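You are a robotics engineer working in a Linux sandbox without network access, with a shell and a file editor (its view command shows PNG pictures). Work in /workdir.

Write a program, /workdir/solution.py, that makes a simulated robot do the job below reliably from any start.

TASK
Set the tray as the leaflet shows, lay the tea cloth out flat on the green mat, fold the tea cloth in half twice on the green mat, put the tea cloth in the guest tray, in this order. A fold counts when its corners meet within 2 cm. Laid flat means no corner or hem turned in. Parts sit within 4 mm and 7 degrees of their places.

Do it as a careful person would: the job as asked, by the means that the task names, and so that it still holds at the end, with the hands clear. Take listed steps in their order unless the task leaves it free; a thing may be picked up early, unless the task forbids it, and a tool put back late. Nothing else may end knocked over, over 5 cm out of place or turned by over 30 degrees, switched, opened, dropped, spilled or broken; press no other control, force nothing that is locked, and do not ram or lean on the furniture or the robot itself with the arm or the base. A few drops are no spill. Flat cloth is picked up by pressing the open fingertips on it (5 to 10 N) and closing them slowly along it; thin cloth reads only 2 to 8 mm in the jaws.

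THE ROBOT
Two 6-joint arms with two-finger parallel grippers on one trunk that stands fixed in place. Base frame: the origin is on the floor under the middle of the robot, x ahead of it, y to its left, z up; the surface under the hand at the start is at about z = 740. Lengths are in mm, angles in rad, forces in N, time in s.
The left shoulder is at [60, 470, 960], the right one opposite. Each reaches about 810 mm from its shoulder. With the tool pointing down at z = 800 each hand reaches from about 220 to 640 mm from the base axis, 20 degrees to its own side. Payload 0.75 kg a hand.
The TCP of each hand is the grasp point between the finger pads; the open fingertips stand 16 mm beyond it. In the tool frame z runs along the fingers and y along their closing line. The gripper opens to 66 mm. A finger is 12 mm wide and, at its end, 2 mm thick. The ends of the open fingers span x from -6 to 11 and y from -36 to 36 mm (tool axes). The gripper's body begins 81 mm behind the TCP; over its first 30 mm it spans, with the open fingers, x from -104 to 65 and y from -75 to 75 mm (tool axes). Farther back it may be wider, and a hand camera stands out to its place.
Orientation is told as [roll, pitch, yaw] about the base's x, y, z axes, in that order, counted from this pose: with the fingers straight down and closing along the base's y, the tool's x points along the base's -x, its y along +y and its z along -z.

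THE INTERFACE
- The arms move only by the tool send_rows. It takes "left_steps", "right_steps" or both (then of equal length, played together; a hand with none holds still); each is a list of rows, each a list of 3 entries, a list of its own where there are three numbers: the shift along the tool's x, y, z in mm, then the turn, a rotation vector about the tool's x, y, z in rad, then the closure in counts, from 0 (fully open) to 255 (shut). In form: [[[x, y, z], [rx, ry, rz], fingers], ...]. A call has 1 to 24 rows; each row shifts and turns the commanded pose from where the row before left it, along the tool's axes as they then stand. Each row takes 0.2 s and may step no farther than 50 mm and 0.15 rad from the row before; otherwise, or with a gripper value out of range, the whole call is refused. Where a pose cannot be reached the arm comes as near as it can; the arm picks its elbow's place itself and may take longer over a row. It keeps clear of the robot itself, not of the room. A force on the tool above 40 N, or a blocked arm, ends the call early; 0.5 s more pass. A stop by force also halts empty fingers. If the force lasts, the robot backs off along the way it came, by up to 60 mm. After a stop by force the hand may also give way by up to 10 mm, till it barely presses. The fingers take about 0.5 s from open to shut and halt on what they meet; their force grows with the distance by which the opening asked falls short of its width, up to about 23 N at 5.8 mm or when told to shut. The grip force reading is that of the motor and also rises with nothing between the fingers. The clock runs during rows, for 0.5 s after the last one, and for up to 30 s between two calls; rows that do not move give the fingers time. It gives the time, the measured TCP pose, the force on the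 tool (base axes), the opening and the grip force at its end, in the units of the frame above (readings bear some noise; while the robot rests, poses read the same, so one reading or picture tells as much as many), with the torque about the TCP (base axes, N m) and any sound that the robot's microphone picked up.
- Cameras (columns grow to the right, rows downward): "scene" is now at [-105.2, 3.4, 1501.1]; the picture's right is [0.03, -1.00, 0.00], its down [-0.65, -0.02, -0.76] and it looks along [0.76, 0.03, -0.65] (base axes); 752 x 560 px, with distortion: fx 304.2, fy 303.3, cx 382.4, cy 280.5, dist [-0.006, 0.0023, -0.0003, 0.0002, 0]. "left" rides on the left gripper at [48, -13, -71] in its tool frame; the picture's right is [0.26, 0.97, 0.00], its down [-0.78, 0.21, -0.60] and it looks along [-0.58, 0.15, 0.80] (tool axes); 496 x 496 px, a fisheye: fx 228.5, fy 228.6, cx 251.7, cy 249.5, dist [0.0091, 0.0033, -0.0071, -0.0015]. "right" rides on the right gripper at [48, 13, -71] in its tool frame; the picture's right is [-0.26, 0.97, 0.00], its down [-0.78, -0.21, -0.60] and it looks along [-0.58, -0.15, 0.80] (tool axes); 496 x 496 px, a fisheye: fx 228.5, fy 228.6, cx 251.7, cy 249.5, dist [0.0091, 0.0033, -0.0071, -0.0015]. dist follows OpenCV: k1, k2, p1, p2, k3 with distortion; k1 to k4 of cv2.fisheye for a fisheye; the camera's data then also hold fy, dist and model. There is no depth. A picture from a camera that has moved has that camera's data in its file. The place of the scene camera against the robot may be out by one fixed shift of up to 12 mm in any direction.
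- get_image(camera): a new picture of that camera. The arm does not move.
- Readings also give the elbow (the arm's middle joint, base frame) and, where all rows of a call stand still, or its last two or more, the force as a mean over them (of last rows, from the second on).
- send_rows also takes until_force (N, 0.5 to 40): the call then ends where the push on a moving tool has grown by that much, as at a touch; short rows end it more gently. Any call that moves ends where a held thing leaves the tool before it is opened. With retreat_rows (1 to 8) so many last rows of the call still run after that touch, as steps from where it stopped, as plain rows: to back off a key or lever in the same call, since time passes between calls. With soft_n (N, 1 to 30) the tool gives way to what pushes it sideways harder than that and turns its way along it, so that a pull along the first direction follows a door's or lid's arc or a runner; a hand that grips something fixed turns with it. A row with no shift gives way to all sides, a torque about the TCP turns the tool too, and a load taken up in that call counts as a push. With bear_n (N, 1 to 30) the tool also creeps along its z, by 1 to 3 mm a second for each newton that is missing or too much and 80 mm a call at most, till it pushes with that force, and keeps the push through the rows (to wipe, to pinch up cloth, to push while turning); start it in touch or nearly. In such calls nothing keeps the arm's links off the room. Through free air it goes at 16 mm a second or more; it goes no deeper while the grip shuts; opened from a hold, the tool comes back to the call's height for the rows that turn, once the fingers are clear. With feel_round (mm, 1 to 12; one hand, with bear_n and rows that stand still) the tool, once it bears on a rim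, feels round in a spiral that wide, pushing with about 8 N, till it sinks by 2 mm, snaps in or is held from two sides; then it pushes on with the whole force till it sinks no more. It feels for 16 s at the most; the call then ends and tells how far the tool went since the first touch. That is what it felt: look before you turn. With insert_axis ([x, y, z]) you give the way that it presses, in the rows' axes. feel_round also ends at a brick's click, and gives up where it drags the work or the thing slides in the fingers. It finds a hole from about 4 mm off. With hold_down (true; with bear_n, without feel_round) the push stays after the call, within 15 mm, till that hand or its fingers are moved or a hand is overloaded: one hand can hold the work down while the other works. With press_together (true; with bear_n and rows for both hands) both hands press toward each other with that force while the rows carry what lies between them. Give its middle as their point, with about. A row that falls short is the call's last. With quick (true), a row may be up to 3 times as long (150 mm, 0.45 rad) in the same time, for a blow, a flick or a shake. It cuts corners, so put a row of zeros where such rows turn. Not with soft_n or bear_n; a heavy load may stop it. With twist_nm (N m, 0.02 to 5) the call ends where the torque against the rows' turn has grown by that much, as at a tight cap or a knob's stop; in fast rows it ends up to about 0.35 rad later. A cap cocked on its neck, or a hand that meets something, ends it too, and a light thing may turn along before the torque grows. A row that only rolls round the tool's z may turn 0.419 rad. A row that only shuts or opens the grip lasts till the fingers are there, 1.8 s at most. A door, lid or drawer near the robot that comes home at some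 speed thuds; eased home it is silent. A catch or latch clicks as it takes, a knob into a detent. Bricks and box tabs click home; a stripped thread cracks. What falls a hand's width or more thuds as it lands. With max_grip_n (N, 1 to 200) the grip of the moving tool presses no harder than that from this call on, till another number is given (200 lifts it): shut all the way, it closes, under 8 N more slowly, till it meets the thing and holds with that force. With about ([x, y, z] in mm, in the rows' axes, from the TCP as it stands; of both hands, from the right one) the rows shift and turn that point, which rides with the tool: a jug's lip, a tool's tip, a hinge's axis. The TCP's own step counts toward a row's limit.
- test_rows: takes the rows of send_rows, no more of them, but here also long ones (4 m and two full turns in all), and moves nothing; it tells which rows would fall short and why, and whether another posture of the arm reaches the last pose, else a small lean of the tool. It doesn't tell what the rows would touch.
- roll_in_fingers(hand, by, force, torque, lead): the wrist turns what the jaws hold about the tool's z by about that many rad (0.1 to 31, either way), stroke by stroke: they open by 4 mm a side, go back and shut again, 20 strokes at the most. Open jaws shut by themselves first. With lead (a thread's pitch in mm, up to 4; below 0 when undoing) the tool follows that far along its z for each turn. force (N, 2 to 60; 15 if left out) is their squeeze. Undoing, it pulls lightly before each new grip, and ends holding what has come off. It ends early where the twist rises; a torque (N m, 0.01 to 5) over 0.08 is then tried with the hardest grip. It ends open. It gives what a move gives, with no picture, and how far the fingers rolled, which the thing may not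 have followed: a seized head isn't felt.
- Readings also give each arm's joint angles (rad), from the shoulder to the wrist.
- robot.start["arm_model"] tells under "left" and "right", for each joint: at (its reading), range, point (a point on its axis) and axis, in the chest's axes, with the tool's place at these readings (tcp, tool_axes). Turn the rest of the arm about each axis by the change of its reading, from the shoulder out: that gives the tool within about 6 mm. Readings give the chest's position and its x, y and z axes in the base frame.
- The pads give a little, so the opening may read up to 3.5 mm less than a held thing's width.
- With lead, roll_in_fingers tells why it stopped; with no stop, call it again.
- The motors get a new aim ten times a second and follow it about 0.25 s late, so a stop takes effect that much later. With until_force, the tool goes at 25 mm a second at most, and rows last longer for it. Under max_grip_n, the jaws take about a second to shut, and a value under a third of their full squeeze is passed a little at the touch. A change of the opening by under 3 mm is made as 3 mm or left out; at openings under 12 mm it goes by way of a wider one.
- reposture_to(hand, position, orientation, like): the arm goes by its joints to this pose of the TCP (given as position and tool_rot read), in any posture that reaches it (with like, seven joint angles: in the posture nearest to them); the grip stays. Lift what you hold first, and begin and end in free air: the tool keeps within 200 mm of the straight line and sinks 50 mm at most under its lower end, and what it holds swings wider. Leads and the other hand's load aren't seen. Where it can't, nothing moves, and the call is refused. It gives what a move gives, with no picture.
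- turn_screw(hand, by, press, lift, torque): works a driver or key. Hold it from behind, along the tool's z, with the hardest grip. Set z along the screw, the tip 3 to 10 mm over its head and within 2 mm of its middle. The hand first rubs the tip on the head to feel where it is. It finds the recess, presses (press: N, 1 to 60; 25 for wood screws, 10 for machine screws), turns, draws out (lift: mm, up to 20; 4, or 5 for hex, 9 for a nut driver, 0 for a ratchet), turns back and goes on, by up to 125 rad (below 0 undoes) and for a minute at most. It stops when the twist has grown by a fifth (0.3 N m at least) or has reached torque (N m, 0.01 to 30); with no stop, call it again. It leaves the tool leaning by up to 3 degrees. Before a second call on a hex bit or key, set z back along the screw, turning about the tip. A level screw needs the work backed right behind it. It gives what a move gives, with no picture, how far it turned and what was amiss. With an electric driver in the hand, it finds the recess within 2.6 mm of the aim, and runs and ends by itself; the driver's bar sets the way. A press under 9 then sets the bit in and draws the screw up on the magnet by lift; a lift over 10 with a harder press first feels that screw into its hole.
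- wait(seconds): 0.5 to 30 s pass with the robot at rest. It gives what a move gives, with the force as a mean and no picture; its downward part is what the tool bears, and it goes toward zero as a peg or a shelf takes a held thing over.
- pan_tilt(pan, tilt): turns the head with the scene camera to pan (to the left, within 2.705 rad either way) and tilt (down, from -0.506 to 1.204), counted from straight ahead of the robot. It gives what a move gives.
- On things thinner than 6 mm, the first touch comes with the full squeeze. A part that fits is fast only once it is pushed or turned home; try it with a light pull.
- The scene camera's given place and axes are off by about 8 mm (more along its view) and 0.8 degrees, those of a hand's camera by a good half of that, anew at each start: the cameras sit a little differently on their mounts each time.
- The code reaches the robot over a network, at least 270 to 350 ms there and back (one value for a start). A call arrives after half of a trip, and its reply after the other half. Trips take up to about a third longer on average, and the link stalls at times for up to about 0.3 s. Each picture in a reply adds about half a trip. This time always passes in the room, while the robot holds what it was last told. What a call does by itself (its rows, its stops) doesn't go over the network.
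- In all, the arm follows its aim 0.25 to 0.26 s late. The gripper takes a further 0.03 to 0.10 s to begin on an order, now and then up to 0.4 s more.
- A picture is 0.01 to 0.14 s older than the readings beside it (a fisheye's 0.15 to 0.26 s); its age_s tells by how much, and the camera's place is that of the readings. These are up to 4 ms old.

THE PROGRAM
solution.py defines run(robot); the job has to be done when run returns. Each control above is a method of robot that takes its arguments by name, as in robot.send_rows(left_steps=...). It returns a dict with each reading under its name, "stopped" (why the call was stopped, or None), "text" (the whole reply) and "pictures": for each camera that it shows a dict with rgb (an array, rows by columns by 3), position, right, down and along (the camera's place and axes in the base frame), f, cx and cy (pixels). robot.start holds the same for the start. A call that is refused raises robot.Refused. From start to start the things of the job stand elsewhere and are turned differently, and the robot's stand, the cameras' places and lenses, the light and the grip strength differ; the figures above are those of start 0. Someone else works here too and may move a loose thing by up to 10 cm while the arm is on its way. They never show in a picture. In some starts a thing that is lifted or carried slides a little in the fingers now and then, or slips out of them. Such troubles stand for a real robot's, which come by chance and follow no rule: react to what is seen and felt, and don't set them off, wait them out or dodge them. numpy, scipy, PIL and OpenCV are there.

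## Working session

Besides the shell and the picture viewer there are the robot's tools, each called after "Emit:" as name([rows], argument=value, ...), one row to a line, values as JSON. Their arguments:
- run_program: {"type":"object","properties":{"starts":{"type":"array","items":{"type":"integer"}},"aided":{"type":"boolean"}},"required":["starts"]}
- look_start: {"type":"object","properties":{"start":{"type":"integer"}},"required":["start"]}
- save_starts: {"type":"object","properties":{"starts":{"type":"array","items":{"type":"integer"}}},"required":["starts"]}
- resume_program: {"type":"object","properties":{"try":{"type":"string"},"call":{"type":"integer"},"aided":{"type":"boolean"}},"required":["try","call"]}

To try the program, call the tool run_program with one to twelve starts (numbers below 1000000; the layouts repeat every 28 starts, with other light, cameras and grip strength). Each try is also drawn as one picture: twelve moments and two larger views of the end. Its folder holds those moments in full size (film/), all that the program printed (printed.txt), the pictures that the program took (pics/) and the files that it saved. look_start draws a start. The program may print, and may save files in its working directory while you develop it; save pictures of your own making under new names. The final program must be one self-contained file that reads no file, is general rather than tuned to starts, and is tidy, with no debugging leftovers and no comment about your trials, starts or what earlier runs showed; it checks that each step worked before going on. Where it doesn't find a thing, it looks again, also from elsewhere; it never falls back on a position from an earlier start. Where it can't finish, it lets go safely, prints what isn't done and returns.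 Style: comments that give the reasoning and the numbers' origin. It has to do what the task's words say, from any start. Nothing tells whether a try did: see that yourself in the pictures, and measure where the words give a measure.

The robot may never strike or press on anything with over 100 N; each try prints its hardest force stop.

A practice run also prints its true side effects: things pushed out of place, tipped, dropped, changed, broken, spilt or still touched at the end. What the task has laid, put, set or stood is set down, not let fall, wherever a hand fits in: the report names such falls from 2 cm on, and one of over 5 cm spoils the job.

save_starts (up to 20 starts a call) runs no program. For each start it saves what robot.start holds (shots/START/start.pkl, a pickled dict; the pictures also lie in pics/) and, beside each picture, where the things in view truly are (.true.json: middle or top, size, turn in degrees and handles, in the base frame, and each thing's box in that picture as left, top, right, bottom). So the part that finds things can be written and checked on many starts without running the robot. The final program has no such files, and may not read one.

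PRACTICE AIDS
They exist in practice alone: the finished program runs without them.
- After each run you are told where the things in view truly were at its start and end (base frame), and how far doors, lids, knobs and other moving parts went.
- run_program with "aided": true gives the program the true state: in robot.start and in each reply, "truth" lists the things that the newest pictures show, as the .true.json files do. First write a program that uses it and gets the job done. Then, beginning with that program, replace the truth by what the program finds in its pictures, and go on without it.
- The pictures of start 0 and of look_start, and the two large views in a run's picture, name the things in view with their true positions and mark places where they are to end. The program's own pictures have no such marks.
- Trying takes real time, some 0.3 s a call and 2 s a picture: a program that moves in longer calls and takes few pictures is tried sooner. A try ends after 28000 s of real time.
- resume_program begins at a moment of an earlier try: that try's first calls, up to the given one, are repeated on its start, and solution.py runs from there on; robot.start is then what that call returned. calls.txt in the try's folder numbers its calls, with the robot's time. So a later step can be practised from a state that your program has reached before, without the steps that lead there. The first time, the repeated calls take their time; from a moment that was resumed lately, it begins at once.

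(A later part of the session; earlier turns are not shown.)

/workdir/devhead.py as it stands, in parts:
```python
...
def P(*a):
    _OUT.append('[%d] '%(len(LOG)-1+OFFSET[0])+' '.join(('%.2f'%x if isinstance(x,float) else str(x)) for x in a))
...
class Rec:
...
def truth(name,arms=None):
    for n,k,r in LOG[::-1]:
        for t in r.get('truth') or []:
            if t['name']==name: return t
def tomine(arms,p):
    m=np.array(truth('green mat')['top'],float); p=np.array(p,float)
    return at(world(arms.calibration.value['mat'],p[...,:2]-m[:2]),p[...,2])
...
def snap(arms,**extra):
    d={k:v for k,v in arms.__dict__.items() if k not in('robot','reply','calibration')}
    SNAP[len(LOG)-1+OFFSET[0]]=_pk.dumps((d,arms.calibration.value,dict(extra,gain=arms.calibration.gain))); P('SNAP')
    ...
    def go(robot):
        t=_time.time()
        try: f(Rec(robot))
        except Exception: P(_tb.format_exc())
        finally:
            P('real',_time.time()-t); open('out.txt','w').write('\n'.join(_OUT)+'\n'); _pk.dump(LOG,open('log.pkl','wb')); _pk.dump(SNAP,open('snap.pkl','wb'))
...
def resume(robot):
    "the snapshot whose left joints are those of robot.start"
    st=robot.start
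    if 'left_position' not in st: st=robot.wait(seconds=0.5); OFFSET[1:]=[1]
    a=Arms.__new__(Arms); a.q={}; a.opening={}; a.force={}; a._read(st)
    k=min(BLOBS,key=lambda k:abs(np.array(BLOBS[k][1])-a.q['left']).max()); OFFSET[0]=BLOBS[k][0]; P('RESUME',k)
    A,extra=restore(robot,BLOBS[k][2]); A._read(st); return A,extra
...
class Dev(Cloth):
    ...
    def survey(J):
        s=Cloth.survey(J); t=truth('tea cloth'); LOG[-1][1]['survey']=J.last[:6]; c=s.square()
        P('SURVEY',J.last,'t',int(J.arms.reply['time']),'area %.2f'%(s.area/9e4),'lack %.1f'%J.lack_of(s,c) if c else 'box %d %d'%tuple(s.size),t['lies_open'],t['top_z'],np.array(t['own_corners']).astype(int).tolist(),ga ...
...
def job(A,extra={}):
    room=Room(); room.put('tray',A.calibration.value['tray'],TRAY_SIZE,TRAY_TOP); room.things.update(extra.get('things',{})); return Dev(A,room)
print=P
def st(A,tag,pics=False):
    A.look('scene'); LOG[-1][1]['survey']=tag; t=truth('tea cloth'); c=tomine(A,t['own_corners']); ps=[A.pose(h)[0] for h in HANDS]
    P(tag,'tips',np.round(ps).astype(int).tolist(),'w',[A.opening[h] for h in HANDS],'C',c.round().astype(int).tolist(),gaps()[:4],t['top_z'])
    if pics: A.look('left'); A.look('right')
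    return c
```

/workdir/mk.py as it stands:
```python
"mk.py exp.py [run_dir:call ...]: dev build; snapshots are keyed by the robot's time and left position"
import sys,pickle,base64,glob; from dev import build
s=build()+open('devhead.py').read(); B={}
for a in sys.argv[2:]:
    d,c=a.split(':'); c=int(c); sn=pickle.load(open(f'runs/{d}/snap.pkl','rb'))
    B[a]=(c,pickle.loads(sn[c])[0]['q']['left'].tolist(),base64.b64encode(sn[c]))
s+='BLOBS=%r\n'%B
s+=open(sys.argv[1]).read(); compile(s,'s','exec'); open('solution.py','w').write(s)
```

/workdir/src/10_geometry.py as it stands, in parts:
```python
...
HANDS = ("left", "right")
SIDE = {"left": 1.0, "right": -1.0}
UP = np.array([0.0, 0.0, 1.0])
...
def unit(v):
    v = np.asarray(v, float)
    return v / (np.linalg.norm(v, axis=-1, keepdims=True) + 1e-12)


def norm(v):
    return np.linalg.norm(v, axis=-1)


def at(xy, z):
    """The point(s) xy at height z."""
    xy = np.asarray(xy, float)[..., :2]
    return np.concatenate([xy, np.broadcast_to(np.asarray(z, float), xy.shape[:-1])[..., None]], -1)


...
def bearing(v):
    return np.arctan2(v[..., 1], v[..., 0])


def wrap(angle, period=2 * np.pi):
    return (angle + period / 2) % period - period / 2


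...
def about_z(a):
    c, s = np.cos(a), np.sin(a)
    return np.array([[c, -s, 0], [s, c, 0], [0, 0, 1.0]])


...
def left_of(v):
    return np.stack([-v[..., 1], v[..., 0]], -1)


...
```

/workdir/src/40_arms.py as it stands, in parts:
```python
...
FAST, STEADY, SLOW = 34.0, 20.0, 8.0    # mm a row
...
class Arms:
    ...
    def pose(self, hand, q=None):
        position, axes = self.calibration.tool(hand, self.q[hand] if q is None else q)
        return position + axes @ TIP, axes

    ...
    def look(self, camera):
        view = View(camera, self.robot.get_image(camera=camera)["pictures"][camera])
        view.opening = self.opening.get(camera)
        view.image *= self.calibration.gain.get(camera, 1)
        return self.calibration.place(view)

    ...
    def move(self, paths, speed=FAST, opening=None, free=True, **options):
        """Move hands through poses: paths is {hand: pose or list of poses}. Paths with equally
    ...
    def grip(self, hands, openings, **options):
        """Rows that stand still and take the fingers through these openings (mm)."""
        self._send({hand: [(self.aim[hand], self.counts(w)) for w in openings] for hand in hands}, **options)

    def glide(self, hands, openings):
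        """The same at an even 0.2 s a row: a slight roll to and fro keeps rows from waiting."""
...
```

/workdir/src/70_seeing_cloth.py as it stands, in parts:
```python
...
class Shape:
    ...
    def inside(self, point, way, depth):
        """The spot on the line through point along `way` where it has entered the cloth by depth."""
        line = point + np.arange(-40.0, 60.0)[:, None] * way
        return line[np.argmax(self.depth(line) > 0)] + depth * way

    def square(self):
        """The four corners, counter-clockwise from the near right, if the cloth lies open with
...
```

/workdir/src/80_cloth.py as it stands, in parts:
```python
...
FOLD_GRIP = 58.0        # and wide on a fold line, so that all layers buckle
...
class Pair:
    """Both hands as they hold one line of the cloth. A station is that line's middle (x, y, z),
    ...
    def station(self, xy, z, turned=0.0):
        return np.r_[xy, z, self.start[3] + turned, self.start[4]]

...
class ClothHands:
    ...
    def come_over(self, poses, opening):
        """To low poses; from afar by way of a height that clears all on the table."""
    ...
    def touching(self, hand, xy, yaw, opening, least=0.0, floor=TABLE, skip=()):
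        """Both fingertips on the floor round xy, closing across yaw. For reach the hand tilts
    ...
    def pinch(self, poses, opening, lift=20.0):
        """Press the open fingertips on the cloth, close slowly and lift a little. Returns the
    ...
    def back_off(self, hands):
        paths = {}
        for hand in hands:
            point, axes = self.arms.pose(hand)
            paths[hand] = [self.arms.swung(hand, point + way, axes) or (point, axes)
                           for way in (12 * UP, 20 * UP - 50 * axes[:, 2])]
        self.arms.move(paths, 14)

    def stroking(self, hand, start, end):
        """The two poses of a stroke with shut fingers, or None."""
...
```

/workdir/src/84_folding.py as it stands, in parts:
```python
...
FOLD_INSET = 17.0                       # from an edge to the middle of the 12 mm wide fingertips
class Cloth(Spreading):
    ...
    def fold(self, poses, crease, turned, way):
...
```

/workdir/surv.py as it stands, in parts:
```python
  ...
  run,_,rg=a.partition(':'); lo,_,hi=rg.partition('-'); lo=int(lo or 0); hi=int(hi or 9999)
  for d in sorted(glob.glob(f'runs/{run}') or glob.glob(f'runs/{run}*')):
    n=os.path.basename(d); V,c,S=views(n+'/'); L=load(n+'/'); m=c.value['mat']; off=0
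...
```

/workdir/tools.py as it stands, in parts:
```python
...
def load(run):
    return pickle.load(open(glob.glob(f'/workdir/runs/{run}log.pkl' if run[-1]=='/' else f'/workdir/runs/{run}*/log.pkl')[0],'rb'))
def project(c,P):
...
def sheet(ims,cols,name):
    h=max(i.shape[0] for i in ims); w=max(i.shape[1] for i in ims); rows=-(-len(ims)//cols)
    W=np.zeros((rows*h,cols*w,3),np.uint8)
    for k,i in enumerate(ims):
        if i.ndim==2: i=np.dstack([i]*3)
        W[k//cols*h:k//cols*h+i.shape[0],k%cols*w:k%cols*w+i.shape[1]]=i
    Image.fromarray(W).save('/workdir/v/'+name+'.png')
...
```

Emit:
resume_program(try="035_start1", call=215, aided=true)

```text
start 1: the program ran to its end; ended at 583 s after 46 calls; force stops 0; side effects: none; picture: runs/044_start1/film.png
truly, at the start (base frame, mm): drip bowl middle [536.0, 140.0, 755.0], turned -33.0 degrees; tea mug middle [731.0, 277.0, 777.0], turned 37.0 degrees; tea infuser middle [547.0, 336.0, 764.0], turned -108.0 degrees; mug lid middle [690.0, 407.0, 754.0], turned 83.0 degrees; tea cloth middle [384.0, 235.0, 760.0], its own corners [[303.0, 311.0, 750.0], [321.0, 142.0, 749.0], [456.0, 152.0, 745.0], [458.0, 329.0, 745.0]], 32% lying open; green mat top [465.0, -70.0, 740.0], turned -90.0 degrees; tray top [413.0, -400.0, 746.0], turned -90.0 degrees; bamboo basket middle [386.0, 236.0, 755.0], turned -86.0 degrees
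truly, at the end (base frame, mm): drip bowl middle [536.0, 140.0, 755.0], turned -33.0 degrees; tea mug middle [731.0, 277.0, 777.0], turned 37.0 degrees; tea infuser middle [547.0, 336.0, 764.0], turned -108.0 degrees; mug lid middle [690.0, 407.0, 754.0], turned 83.0 degrees; tea cloth middle [321.0, -71.0, 744.0], its own corners [[275.0, 75.0, 745.0], [282.0, -222.0, 744.0], [259.0, -222.0, 746.0], [226.0, 64.0, 740.0]], 52% lying open; green mat top [465.0, -70.0, 740.0], turned -90.0 degrees; tray top [413.0, -400.0, 746.0], turned -90.0 degrees; guest tray middle [460.0, -400.0, 748.0], turned 180.0 degrees
```

Emit:
resume_program(try="034_start22", call=122, aided=true)

```text
start 22: the program ran to its end; ended at 366 s after 43 calls; force stops 0; side effects: none; picture: runs/045_start22/film.png
truly, at the start (base frame, mm): drip bowl middle [605.0, 271.0, 755.0], turned -81.0 degrees; tea mug middle [740.0, 322.0, 777.0], turned 99.0 degrees; tea infuser middle [618.0, 445.0, 764.0], turned -53.0 degrees; mug lid middle [527.0, 377.0, 754.0], turned 92.0 degrees; tea cloth middle [361.0, 362.0, 760.0], its own corners [[282.0, 439.0, 750.0], [296.0, 270.0, 749.0], [430.0, 276.0, 745.0], [437.0, 454.0, 745.0]], 32% lying open; green mat top [465.0, 30.0, 740.0], turned -90.0 degrees; tray top [413.0, -300.0, 746.0], turned -90.0 degrees; bamboo basket middle [363.0, 362.0, 755.0], turned -88.0 degrees
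truly, at the end (base frame, mm): drip bowl middle [605.0, 271.0, 755.0], turned -81.0 degrees; tea mug middle [740.0, 322.0, 777.0], turned 99.0 degrees; tea infuser middle [618.0, 445.0, 764.0], turned -53.0 degrees; mug lid middle [527.0, 377.0, 754.0], turned 92.0 degrees; tea cloth middle [334.0, 28.0, 743.0], its own corners [[278.0, -124.0, 747.0], [253.0, -122.0, 741.0], [248.0, 170.0, 742.0], [276.0, 174.0, 743.0]], 56% lying open; green mat top [465.0, 30.0, 740.0], turned -90.0 degrees; tray top [413.0, -300.0, 746.0], turned -90.0 degrees; bamboo basket middle [363.0, 360.0, 755.0], turned -88.0 degrees; red tin middle [410.0, -970.0, 750.0], turned -90.0 degrees
```

```bash
cd /workdir && cat > lg.py <<'E'
import sys,glob,re
for a in sys.argv[1:]:
  for d in sorted(glob.glob(f'runs/{a}*')):
    print('==',d[5:])
    for l in open(d+'/out.txt'):
        if re.search('SNAP|RESUME|SURVEY in|flat tips',l): continue
        print(l.rstrip().replace(', ',',').replace('tips ','')[:190])
E
python3 lg.py 044 045; cat > crop.py <<'E'
"crop.py tags run...: scene crops and hand crops at st() tags"
import sys; from tools import *
tags=sys.argv[1].split(','); ims=[]
for run in sys.argv[2:]:
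  for d in sorted(glob.glob(f'runs/{run}*')):
    L=load(d[5:]+'/'); tag=None
    for i,(n,k,x) in enumerate(L):
        if n!='get_image': tag=None; continue
        tag=k.get('survey',tag); cam=k['camera']; im=x['pictures'][cam]['rgb']
        if cam=='scene' and tag in tags:
            m=[t for t in x['truth'] if t['name']=='tea cloth'][0]['centre']; u,v=project(x['pictures'][cam],m).astype(int); im=cv2.resize(im[max(v-70,0):v+70,u-70:u+70],(280,280),interpolation=cv2.INTER_CUBIC)
        elif cam!='scene' and str(tag)+'*' in tags: im=im[0:280,110:390]
        else: continue
        im=(255*(im/255.)**.65).astype(np.uint8).copy(); cv2.putText(im,d[5:8]+cam[0]+' '+tag,(5,20),0,.5,(255,255,0),1); ims.append(im)
sheet(ims,max(1,min(6,len(ims)//max(1,len(sys.argv)-2))),'a')
E
python3 crop.py half,near*,free*,first_ 044 045
```

```text
== 044_start1
[226] []
[227] pinched [[339,60,756],[341,-196,760]] w [2.3,2.4] C [[333,81,745],[327,-217,750],[587,-215,744],[587,82,741]] [298,297,254,260] 773.00
[233] hang [[212,62,1045],[211,-197,1036]] w [2.4,2.4] C [[208,81,1033],[195,-218,1026],[223,-208,782],[209,82,799]] [299,290,1,30] 1058.00
[238] half [[471,62,848],[473,-196,845]] w [2.4,2.4] C [[466,81,836],[459,-218,834],[281,-220,747],[280,72,754]] [299,292,186,178] 861.00
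[240] span 258.01 255.70
[242] near [[360,54,786],[356,-202,789]] w [2.4,2.4] C [[354,74,775],[343,-223,778],[276,-220,747],[284,71,754]] [297,291,70,67] 803.00
[244] span 257.09 255.70
[246] over [[342,51,754],[331,-203,749]] w [2.4,2.4] C [[334,71,744],[316,-224,744],[275,-220,748],[284,71,754]] [295,291,50,41] 768.00
[253] landed [[346,52,744],[335,-201,744]] w [2.3,2.4] C [[334,71,743],[319,-221,742],[277,-220,748],[282,71,754]] [292,291,52,42] 765.00
[255] open [[320,54,744],[309,-203,745]] w [46.0,45.9] C [[285,72,743],[284,-224,743],[259,-221,744],[229,63,740]] [296,286,57,25] 759.00
[257] free [[318,56,809],[308,-203,815]] w [46.3,45.9] C [[278,74,745],[284,-223,744],[261,-222,746],[229,64,740]] [297,288,50,23] 765.00
[261] SURVEY first_fold t 582 area 0.53 box 171 307 0.52 765.00 [[275,75,745],[282,-222,744],[259,-222,746],[226,64,740]] [297,288,50,23,297,291]
[261] real 110.39
== 045_start22
[130] []
[131] pinched [[316,152,759],[329,-110,758]] w [2.0,2.2] C [[321,-130,744],[578,-114,744],[566,182,741],[307,171,744]] [257,259,300,296] 773.00
[137] hang [[210,155,1036],[211,-110,1036]] w [2.2,2.2] C [[201,-129,1021],[214,-116,781],[206,171,782],[206,173,1020]] [18,2,302,287] 1050.00
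[142] half [[472,152,846],[469,-110,847]] w [2.2,2.2] C [[460,-130,833],[268,-121,741],[271,173,743],[465,170,830]] [192,194,300,294] 859.00
[144] span 260.02 262.49
[146] near [[349,157,791],[346,-106,787]] w [2.2,2.2] C [[337,-125,773],[270,-121,741],[269,173,743],[345,175,775]] [67,76,300,294] 805.00
[148] span 260.01 262.49
[150] over [[325,156,748],[325,-106,752]] w [2.2,2.2] C [[311,-122,749],[270,-121,741],[266,171,743],[311,175,742]] [41,45,297,292] 766.00
[157] landed [[328,155,742],[327,-103,743]] w [2.2,2.2] C [[313,-121,742],[270,-121,741],[267,171,743],[312,174,742]] [43,45,294,292] 762.00
[159] open [[304,156,743],[303,-105,745]] w [45.5,46.0] C [[276,-123,742],[253,-121,741],[247,171,742],[276,175,743]] [23,29,298,292] 757.00
[161] free [[304,158,813],[303,-105,812]] w [45.8,46.0] C [[278,-123,747],[253,-121,741],[248,171,742],[276,175,743]] [25,28,298,292] 757.00
[165] SURVEY first_fold t 365 area 0.55 box 170 308 0.56 757.00 [[278,-124,747],[253,-122,741],[248,170,742],[276,174,743]] [25,28,298,292,296,297]
[165] real 141.24
```

View /workdir/v/a.png

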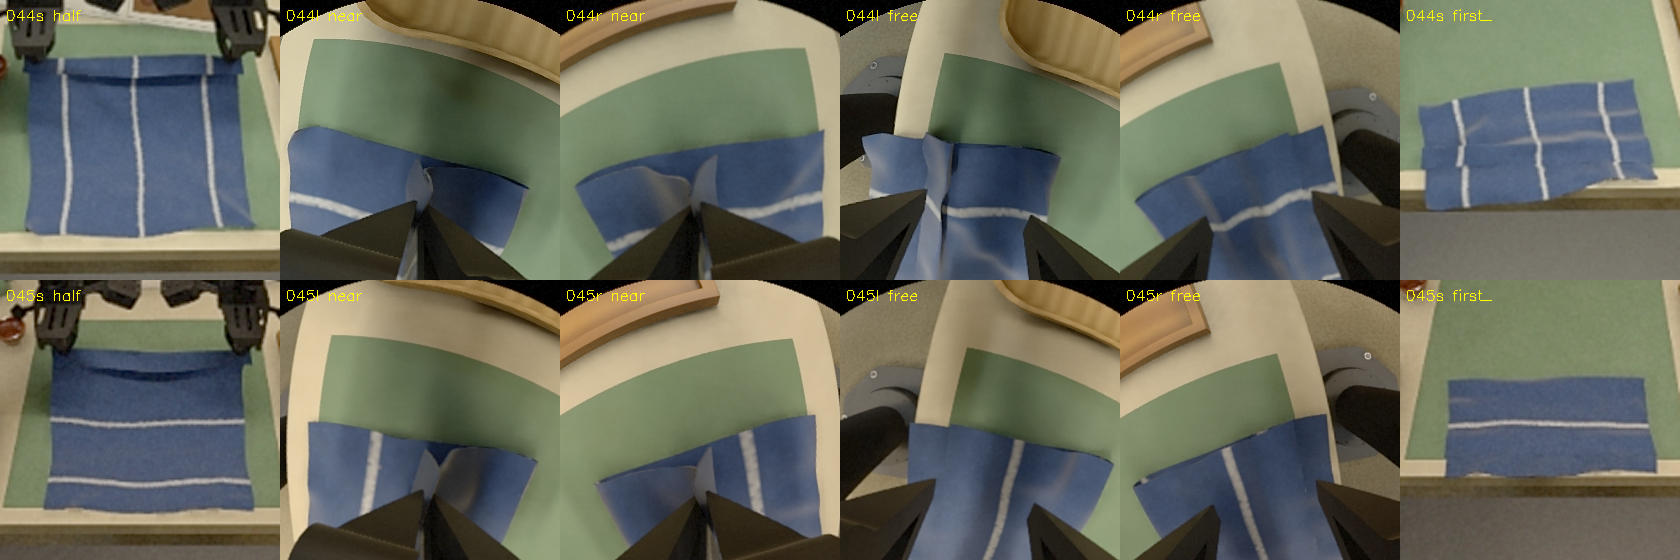

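```bash
cd /workdir
cat > exp/e31.py <<'E'
@harness
def run(robot):
    A,x=resume(robot); J=job(A,x); shape=J.survey(); sq=shape.square(); C=st(A,'flat')
    corners={'left':sq[3],'right':sq[0]}; far={'left':sq[2],'right':sq[1]}
    idx={h:int(norm(C[:,:2]-corners[h].tip).argmin()) for h in HANDS}; foot={h:int(norm(C[:,:2]-far[h].tip).argmin()) for h in HANDS}
    line=unit(corners['left'].tip-corners['right'].tip); ahead=-left_of(line)
    poses={h:J.touching(h,C[idx[h],:2]+(FLAP+W/2)*ahead-SIDE[h]*14*line,bearing(-SIDE[h]*line),W) for h in HANDS}
    P(J.pinch(poses,W)); st(A,'pinched',True)
    pair=Pair(A,{h:(A.pose(h)[0],poses[h][1]) for h in HANDS}); s0=pair.start; tr=wrap(np.pi/2-s0[3]); y=s0[1]; edge=J.mat[0]-210
    off={h:about_z(tr)[:2,:2]@(C[idx[h],:2]-poses[h][0][:2])-[W/2,0] for h in HANDS}
    S=lambda x,z:pair.station([x,y],z,tr)
    pair.go([S(s0[0]+40,830),S(s0[0]+70,930),S(s0[0]+40,1035)],STEADY); pair.go([S(edge-35,1035)],12); A.grip(HANDS,[0]*4); C=st(A,'hang',True)
    pair.go([S(edge-35,965),S(edge+40,945),S(edge+120,915),S(edge+190,885),S(edge+240,860)],12); C=st(A,'half',True)
    def goal():
        to={h:C[foot[h],:2]-off[h] for h in HANDS}; P('span',norm(to['left']-to['right']),s0[4]); return (to['left']+to['right'])/2,bearing(to['left']-to['right'])
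    mid,ang=goal(); T=lambda dx,z:np.r_[mid+[dx,0],z,ang,s0[4]]
    pair.go([T(80,842),T(45,818),T(20,790)],10); C=st(A,'near',True); mid,ang=goal(); snap(A,things=J.room.things)
    pair.go([T(3,768),T(0,Z)],6); st(A,'over',True)
    A.glide(HANDS,[14,20,26,32,40,50,50]); st(A,'open',True)
    J.back_off(HANDS); st(A,'free',True); J.last='first_fold'; J.survey()
E
(echo "W=32.; FLAP=8.; Z=755."; cat exp/e31.py) > exp/cur.py; python3 mk.py exp/cur.py 035_start1:215 035_start26:173 034_start22:122 033_start18:126
```

```text
(no output)
```

Emit:
resume_program(try="035_start26", call=173, aided=true)

```text
start 26: the program ran to its end; ended at 452 s after 44 calls; force stops 0; side effects: none; picture: runs/046_start26/film.png
truly, at the start (base frame, mm): drip bowl middle [605.0, 430.0, 755.0], turned 135.0 degrees; tea mug middle [540.0, 234.0, 777.0], turned -115.0 degrees; tea infuser middle [593.0, 332.0, 764.0], turned 91.0 degrees; mug lid middle [712.0, 299.0, 754.0], turned 69.0 degrees; tea cloth middle [365.0, 235.0, 760.0], its own corners [[289.0, 315.0, 750.0], [296.0, 145.0, 749.0], [431.0, 147.0, 745.0], [445.0, 324.0, 745.0]], 32% lying open; green mat top [465.0, -70.0, 740.0], turned -90.0 degrees; tray top [413.0, -400.0, 746.0], turned -90.0 degrees; bamboo basket middle [367.0, 235.0, 755.0], turned -90.0 degrees; guest tray middle [460.0, -400.0, 748.0], turned 180.0 degrees
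truly, at the end (base frame, mm): drip bowl middle [605.0, 430.0, 755.0], turned 135.0 degrees; tea mug middle [540.0, 234.0, 777.0], turned -115.0 degrees; tea infuser middle [593.0, 332.0, 764.0], turned 91.0 degrees; mug lid middle [712.0, 299.0, 754.0], turned 69.0 degrees; tea cloth middle [333.0, -194.0, 752.0], its own corners [[285.0, -214.0, 770.0], [262.0, -253.0, 742.0], [283.0, -208.0, 741.0], [356.0, -91.0, 741.0]], 26% lying open; green mat top [465.0, -70.0, 740.0], turned -90.0 degrees; tray top [413.0, -400.0, 746.0], turned -90.0 degrees; guest tray middle [460.0, -400.0, 748.0], turned 180.0 degrees
```

Emit:
resume_program(try="034_start22", call=122, aided=true)

```text
start 22: the program ran to its end; ended at 364 s after 40 calls; force stops 0; side effects: none; picture: runs/047_start22/film.png
truly, at the start (base frame, mm): drip bowl middle [605.0, 271.0, 755.0], turned -81.0 degrees; tea mug middle [740.0, 322.0, 777.0], turned 99.0 degrees; tea infuser middle [618.0, 445.0, 764.0], turned -53.0 degrees; mug lid middle [527.0, 377.0, 754.0], turned 92.0 degrees; tea cloth middle [361.0, 362.0, 760.0], its own corners [[282.0, 439.0, 750.0], [296.0, 270.0, 749.0], [430.0, 276.0, 745.0], [437.0, 454.0, 745.0]], 32% lying open; green mat top [465.0, 30.0, 740.0], turned -90.0 degrees; tray top [413.0, -300.0, 746.0], turned -90.0 degrees; bamboo basket middle [363.0, 362.0, 755.0], turned -88.0 degrees
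truly, at the end (base frame, mm): drip bowl middle [605.0, 271.0, 755.0], turned -81.0 degrees; tea mug middle [740.0, 322.0, 777.0], turned 99.0 degrees; tea infuser middle [618.0, 445.0, 764.0], turned -53.0 degrees; mug lid middle [527.0, 377.0, 754.0], turned 92.0 degrees; tea cloth middle [373.0, 19.0, 745.0], its own corners [[344.0, -140.0, 748.0], [312.0, -136.0, 742.0], [294.0, 158.0, 742.0], [318.0, 154.0, 743.0]], 49% lying open; green mat top [465.0, 30.0, 740.0], turned -90.0 degrees; tray top [413.0, -300.0, 746.0], turned -90.0 degrees; bamboo basket middle [363.0, 360.0, 755.0], turned -88.0 degrees; red tin middle [410.0, -970.0, 750.0], turned -90.0 degrees
```

```bash
cd /workdir; python3 lg.py 046 | head -4;  python3 lg.py 047; python3 crop.py pinched*,over*,open*,free* 047
```

```text
== 046_start26
[183] ['left']
[184] pinched [[333,73,758],[319,-194,759]] w [0.0,1.7] C [[308,80,741],[309,-207,746],[577,-232,741],[598,59,741]] [287,292,291,269] 770.00
[190] hang [[219,73,1036],[218,-194,1036]] w [0.0,1.7] C [[175,-229,798],[209,-208,1022],[184,-204,792],[337,-94,741]] [40,188,211,25] 1046.00
== 047_start22
[130] []
[131] pinched [[304,155,760],[319,-112,760]] w [8.6,2.6] C [[317,-124,758],[580,-100,745],[551,194,741],[301,163,746]] [264,252,286,295] 771.00
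[137] hang [[219,156,1036],[221,-112,1035]] w [2.2,2.6] C [[217,-126,1034],[240,-132,792],[214,155,770],[205,159,1021]] [24,10,285,288] 1045.00
[142] half [[496,154,861],[494,-111,863]] w [2.2,2.6] C [[492,-125,862],[311,-134,741],[300,160,743],[481,157,847]] [181,181,282,294] 874.00
[144] span 266.25 267.35
[146] near [[360,147,789],[371,-121,788]] w [2.2,2.6] C [[369,-135,787],[311,-134,741],[301,161,743],[348,148,770]] [58,49,284,295] 799.00
[148] span 267.21 267.35
[150] over [[342,146,756],[350,-121,755]] w [2.2,2.6] C [[349,-135,753],[312,-134,741],[294,160,742],[326,149,742]] [37,34,285,295] 771.00
[154] open [[340,148,753],[348,-123,751]] w [50.4,49.9] C [[344,-140,748],[312,-135,742],[294,159,742],[318,154,743]] [32,24,295,295] 773.00
[158] free [[341,147,821],[349,-123,819]] w [50.4,49.9] C [[344,-140,748],[312,-135,742],[294,159,742],[318,154,743]] [32,24,295,295] 773.00
[162] SURVEY first_fold t 363 area 0.49 box 158 314 0.49 773.00 [[344,-140,748],[312,-136,742],[294,158,742],[318,154,743]] [32,24,295,295,302,290]
[162] real 123.00
```

View /workdir/v/a.png

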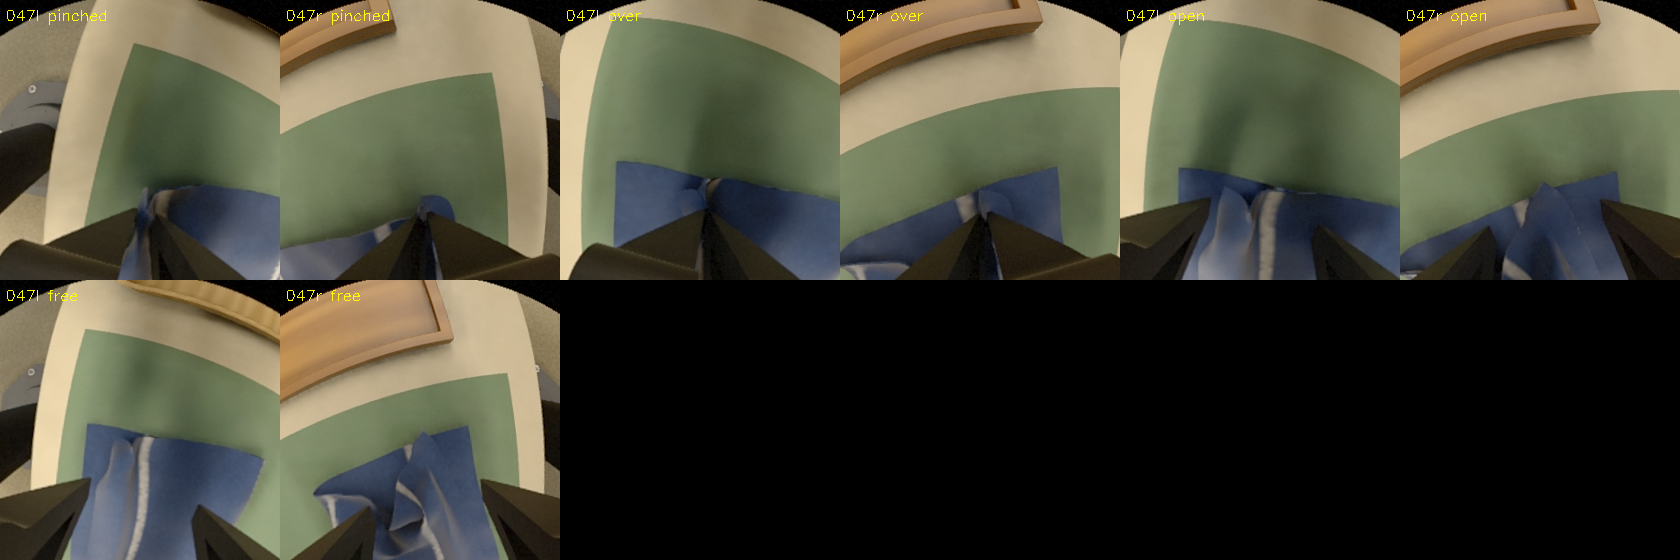

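```bash
cd /workdir
cat > exp/e32.py <<'E'
def mfold(A,J,W=FOLD_GRIP):
    shape=J.survey()
    tips=np.array([c.tip for c in shape.square()]); ends={"left": tips[[2, 3]], "right": tips[[0, 1]]}
    line = unit(ends["left"].mean(0) - ends["right"].mean(0))
    poses={h: J.touching(h, shape.inside(ends[h].mean(0), -SIDE[h] * line, FOLD_INSET), bearing(-SIDE[h] * line), W) for h in HANDS}
    C=st(A,'flat'); ix=[int(norm(C[:,:2]-t).argmin()) for t in tips]
    J.fold(poses,np.r_[J.mat[0]-140,tips[:,1].mean()],wrap(np.pi/2-bearing(line)),np.array([-1.,0])); return ix
@harness
def run(robot):
    A,x=resume(robot); J=job(A,x); ix=mfold(A,J); J.last='first_fold'; J.survey(); C=st(A,'folded')
    top={'left':ix[2],'right':ix[1]}; low={'left':ix[3],'right':ix[0]}
    for F,h,d in ((3,'left',(15,0)),(3,'right',(0,-15)),(7,'left',(0,15)),(7,'right',(15,0)),(1.5,'left',(-15,0)),(14,'right',(0,-15)),(3,'right',(-15,0)),(5,'left',(15,0))):
        start=np.minimum(C[top[h],:2]*[1,SIDE[h]],C[low[h],:2]*[1,SIDE[h]])*[1,SIDE[h]]-[28,28*SIDE[h]]
        path=J.stroking(h,start,start+np.array(d)*1.25); J.come_over({h:(path[0][0]+30*UP,path[0][1])},0.)
        A.move({h:(path[0][0]+8*UP,path[0][1])},SLOW); f0=A.force[h].copy(); z=path[0][0][2]+2-F/2
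        A.move({h:(at(path[0][0],z),path[0][1])},3,free=False); p0=A.pose(h)[0]; f1=A.force[h].copy()
        A.move({h:[(at(p,z),R) for p,R in path]},4,free=False); p1=A.pose(h)[0]; f2=A.force[h].copy(); J.back_off([h])
        A.look('scene'); D=tomine(A,truth('tea cloth')['own_corners'])
        P('F',F,h,'z',p0[2],p1[2],'f',f0[2],f1[2],f2,'hand',(p1-p0)[:2],'top',(D-C)[top[h]],'low',(D-C)[low[h]],'other',(D-C)[[top[HANDS[h=='left']],low[HANDS[h=='left']]],:2].ravel()); C=D
    J.survey()
E
python3 mk.py exp/e32.py 035_start1:215 035_start26:173 034_start22:122 033_start18:126
```

```text
(no output)
```

```bash
cd /workdir; ls; wc -l src/*.py; cat exp/e32.py; cat devhead.py
```

```text
brief.py
carve.py
chain.py
colstat.py
crop.py
dev.py
devhead.py
edges.py
errmodel.py
exp
fingerfit.py
fric.py
fric2.py
kin.py
lg.py
lib0.py
lsall.py
mk.py
pics
posefit.py
runs
shots
show.py
solution.py
src
start0
surv.py
t1.py
t2.py
t3.py
t4.py
t5.py
t6.py
t7.py
t8.py
t9.py
t_acc.py
t_cal.py
tools.py
v
  146 src/10_geometry.py
  162 src/20_pictures.py
  180 src/30_calibration.py
  282 src/40_arms.py
   91 src/50_room.py
  123 src/70_seeing_cloth.py
  218 src/80_cloth.py
  231 src/82_spreading.py
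  104 src/84_folding.py
 1537 total
def mfold(A,J,W=FOLD_GRIP):
    shape=J.survey()
    tips=np.array([c.tip for c in shape.square()]); ends={"left": tips[[2, 3]], "right": tips[[0, 1]]}
    line = unit(ends["left"].mean(0) - ends["right"].mean(0))
    poses={h: J.touching(h, shape.inside(ends[h].mean(0), -SIDE[h] * line, FOLD_INSET), bearing(-SIDE[h] * line), W) for h in HANDS}
    C=st(A,'flat'); ix=[int(norm(C[:,:2]-t).argmin()) for t in tips]
    J.fold(poses,np.r_[J.mat[0]-140,tips[:,1].mean()],wrap(np.pi/2-bearing(line)),np.array([-1.,0])); return ix
@harness
def run(robot):
    A,x=resume(robot); J=job(A,x); ix=mfold(A,J); J.last='first_fold'; J.survey(); C=st(A,'folded')
    top={'left':ix[2],'right':ix[1]}; low={'left':ix[3],'right':ix[0]}
    for F,h,d in ((3,'left',(15,0)),(3,'right',(0,-15)),(7,'left',(0,15)),(7,'right',(15,0)),(1.5,'left',(-15,0)),(14,'right',(0,-15)),(3,'right',(-15,0)),(5,'left',(15,0))):
        start=np.minimum(C[top[h],:2]*[1,SIDE[h]],C[low[h],:2]*[1,SIDE[h]])*[1,SIDE[h]]-[28,28*SIDE[h]]
        path=J.stroking(h,start,start+np.array(d)*1.25); J.come_over({h:(path[0][0]+30*UP,path[0][1])},0.)
        A.move({h:(path[0][0]+8*UP,path[0][1])},SLOW); f0=A.force[h].copy(); z=path[0][0][2]+2-F/2
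        A.move({h:(at(path[0][0],z),path[0][1])},3,free=False); p0=A.pose(h)[0]; f1=A.force[h].copy()
        A.move({h:[(at(p,z),R) for p,R in path]},4,free=False); p1=A.pose(h)[0]; f2=A.force[h].copy(); J.back_off([h])
        A.look('scene'); D=tomine(A,truth('tea cloth')['own_corners'])
        P('F',F,h,'z',p0[2],p1[2],'f',f0[2],f1[2],f2,'hand',(p1-p0)[:2],'top',(D-C)[top[h]],'low',(D-C)[low[h]],'other',(D-C)[[top[HANDS[h=='left']],low[HANDS[h=='left']]],:2].ravel()); C=D
    J.survey()

# ---- dev harness
import pickle as _pk, sys as _sys, time as _time, traceback as _tb, base64 as _b64
np.set_printoptions(precision=1,suppress=True,linewidth=220)
LOG=[]; _OUT=[]
def P(*a):
    _OUT.append('[%d] '%(len(LOG)-1+OFFSET[0])+' '.join(('%.2f'%x if isinstance(x,float) else str(x)) for x in a))
OFFSET=[0]
class Rec:
    def __init__(s,robot): s._r=robot; s.start=robot.start; s.Refused=robot.Refused; LOG.append(('start',None,robot.start))
    def __getattr__(s,n):
        def f(**k):
            r=getattr(s._r,n)(**k); LOG.append((n,k,r))
            if r.get('stopped'): P('STOP',r['stopped'][:110])
            for l in r['text'].split('\n'):
                if 'reach' in l or 'sound' in l or 'short' in l: P('TEXT',l[:160])
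            return r
        return f
def truth(name,arms=None):
    for n,k,r in LOG[::-1]:
        for t in r.get('truth') or []:
            if t['name']==name: return t
def tomine(arms,p):
    m=np.array(truth('green mat')['top'],float); p=np.array(p,float)
    return at(world(arms.calibration.value['mat'],p[...,:2]-m[:2]),p[...,2])
SNAP={}
def snap(arms,**extra):
    d={k:v for k,v in arms.__dict__.items() if k not in('robot','reply','calibration')}
    SNAP[len(LOG)-1+OFFSET[0]]=_pk.dumps((d,arms.calibration.value,dict(extra,gain=arms.calibration.gain))); P('SNAP')
def restore(robot,blob):
    d,v,extra=_pk.loads(_b64.b64decode(blob)); a=Arms.__new__(Arms); a.__dict__.update(d); a.robot=robot
    a.calibration=Calibration(v['mat'],v['tray']); a.calibration.value=v; a.calibration.gain=extra.get('gain',{}); return a,extra
def harness(f):
    def go(robot):
        t=_time.time()
        try: f(Rec(robot))
        except Exception: P(_tb.format_exc())
        finally:
            P('real',_time.time()-t); open('out.txt','w').write('\n'.join(_OUT)+'\n'); _pk.dump(LOG,open('log.pkl','wb')); _pk.dump(SNAP,open('snap.pkl','wb'))
    return go
def cl(A,tag=''):
    A.look('scene'); t=truth('tea cloth'); P('CLOTH',tag,np.array(t['own_corners']).astype(int).tolist(),t['lies_open'],t['top_z'],{k:v for k,v in t.items() if k not in('name','centre','corners','top_z','own_corners','lies_open')}); return tomine(A,t['own_corners'])
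def err(A,h,pose,tag=''): p,R=A.pose(h); P(tag,h,'err',p-pose[0],np.degrees(turn_of(R@pose[1].T)),'F',A.force[h],'w',A.opening[h],A.reply[h+'_grasp_force'],A.reply['time'])

def resume(robot):
    "the snapshot whose left joints are those of robot.start"
    st=robot.start
    if 'left_position' not in st: st=robot.wait(seconds=0.5); OFFSET[1:]=[1]
    a=Arms.__new__(Arms); a.q={}; a.opening={}; a.force={}; a._read(st)
    k=min(BLOBS,key=lambda k:abs(np.array(BLOBS[k][1])-a.q['left']).max()); OFFSET[0]=BLOBS[k][0]; P('RESUME',k)
    A,extra=restore(robot,BLOBS[k][2]); A._read(st); return A,extra
def sides_of(c): c=np.array(c,float)[:,:2]; return norm(c-np.roll(c,-1,0)).round().astype(int).tolist()
def gaps():
    c=np.array(truth('tea cloth')['own_corners'],float); d=[norm(c[i,:2]-c[j,:2]) for i,j in ((0,1),(3,2),(0,3),(1,2),(0,2),(1,3))]
    return np.round(d).astype(int).tolist()
def traced(name):
    def f(self,*a,**k):
        P('>',name,*[x for x in a if isinstance(x,(bool,str,Trouble,np.bool_))],*[{h:c.tip.round().tolist() for h,c in x.items()} for x in a if isinstance(x,dict) and isinstance(list(x.values())[0],Corner)],*([{h:(p[0][0][:2].round().tolist(),(p[1][0]-p[0][0])[:2].round().tolist()) for h,p in a[0].items()}] if name=='stroke' else []))
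        self.last=name; return getattr(Cloth,name)(self,*a,**k)
    return f
class Dev(Cloth):
    last='in'
    def survey(J):
        s=Cloth.survey(J); t=truth('tea cloth'); LOG[-1][1]['survey']=J.last[:6]; c=s.square()
        P('SURVEY',J.last,'t',int(J.arms.reply['time']),'area %.2f'%(s.area/9e4),'lack %.1f'%J.lack_of(s,c) if c else 'box %d %d'%tuple(s.size),t['lies_open'],t['top_z'],np.array(t['own_corners']).astype(int).tolist(),gaps()); snap(J.arms,things=J.room.things); return s
for n in ('recover','out_of_basket','draw_out','hang_and_lay','stroke','first_fold','second_fold','into_tray'): setattr(Dev,n,traced(n))
def job(A,extra={}):
    room=Room(); room.put('tray',A.calibration.value['tray'],TRAY_SIZE,TRAY_TOP); room.things.update(extra.get('things',{})); return Dev(A,room)
print=P
def st(A,tag,pics=False):
    A.look('scene'); LOG[-1][1]['survey']=tag; t=truth('tea cloth'); c=tomine(A,t['own_corners']); ps=[A.pose(h)[0] for h in HANDS]
    P(tag,'tips',np.round(ps).astype(int).tolist(),'w',[A.opening[h] for h in HANDS],'C',c.round().astype(int).tolist(),gaps()[:4],t['top_z'])
    if pics: A.look('left'); A.look('right')
    return c
```

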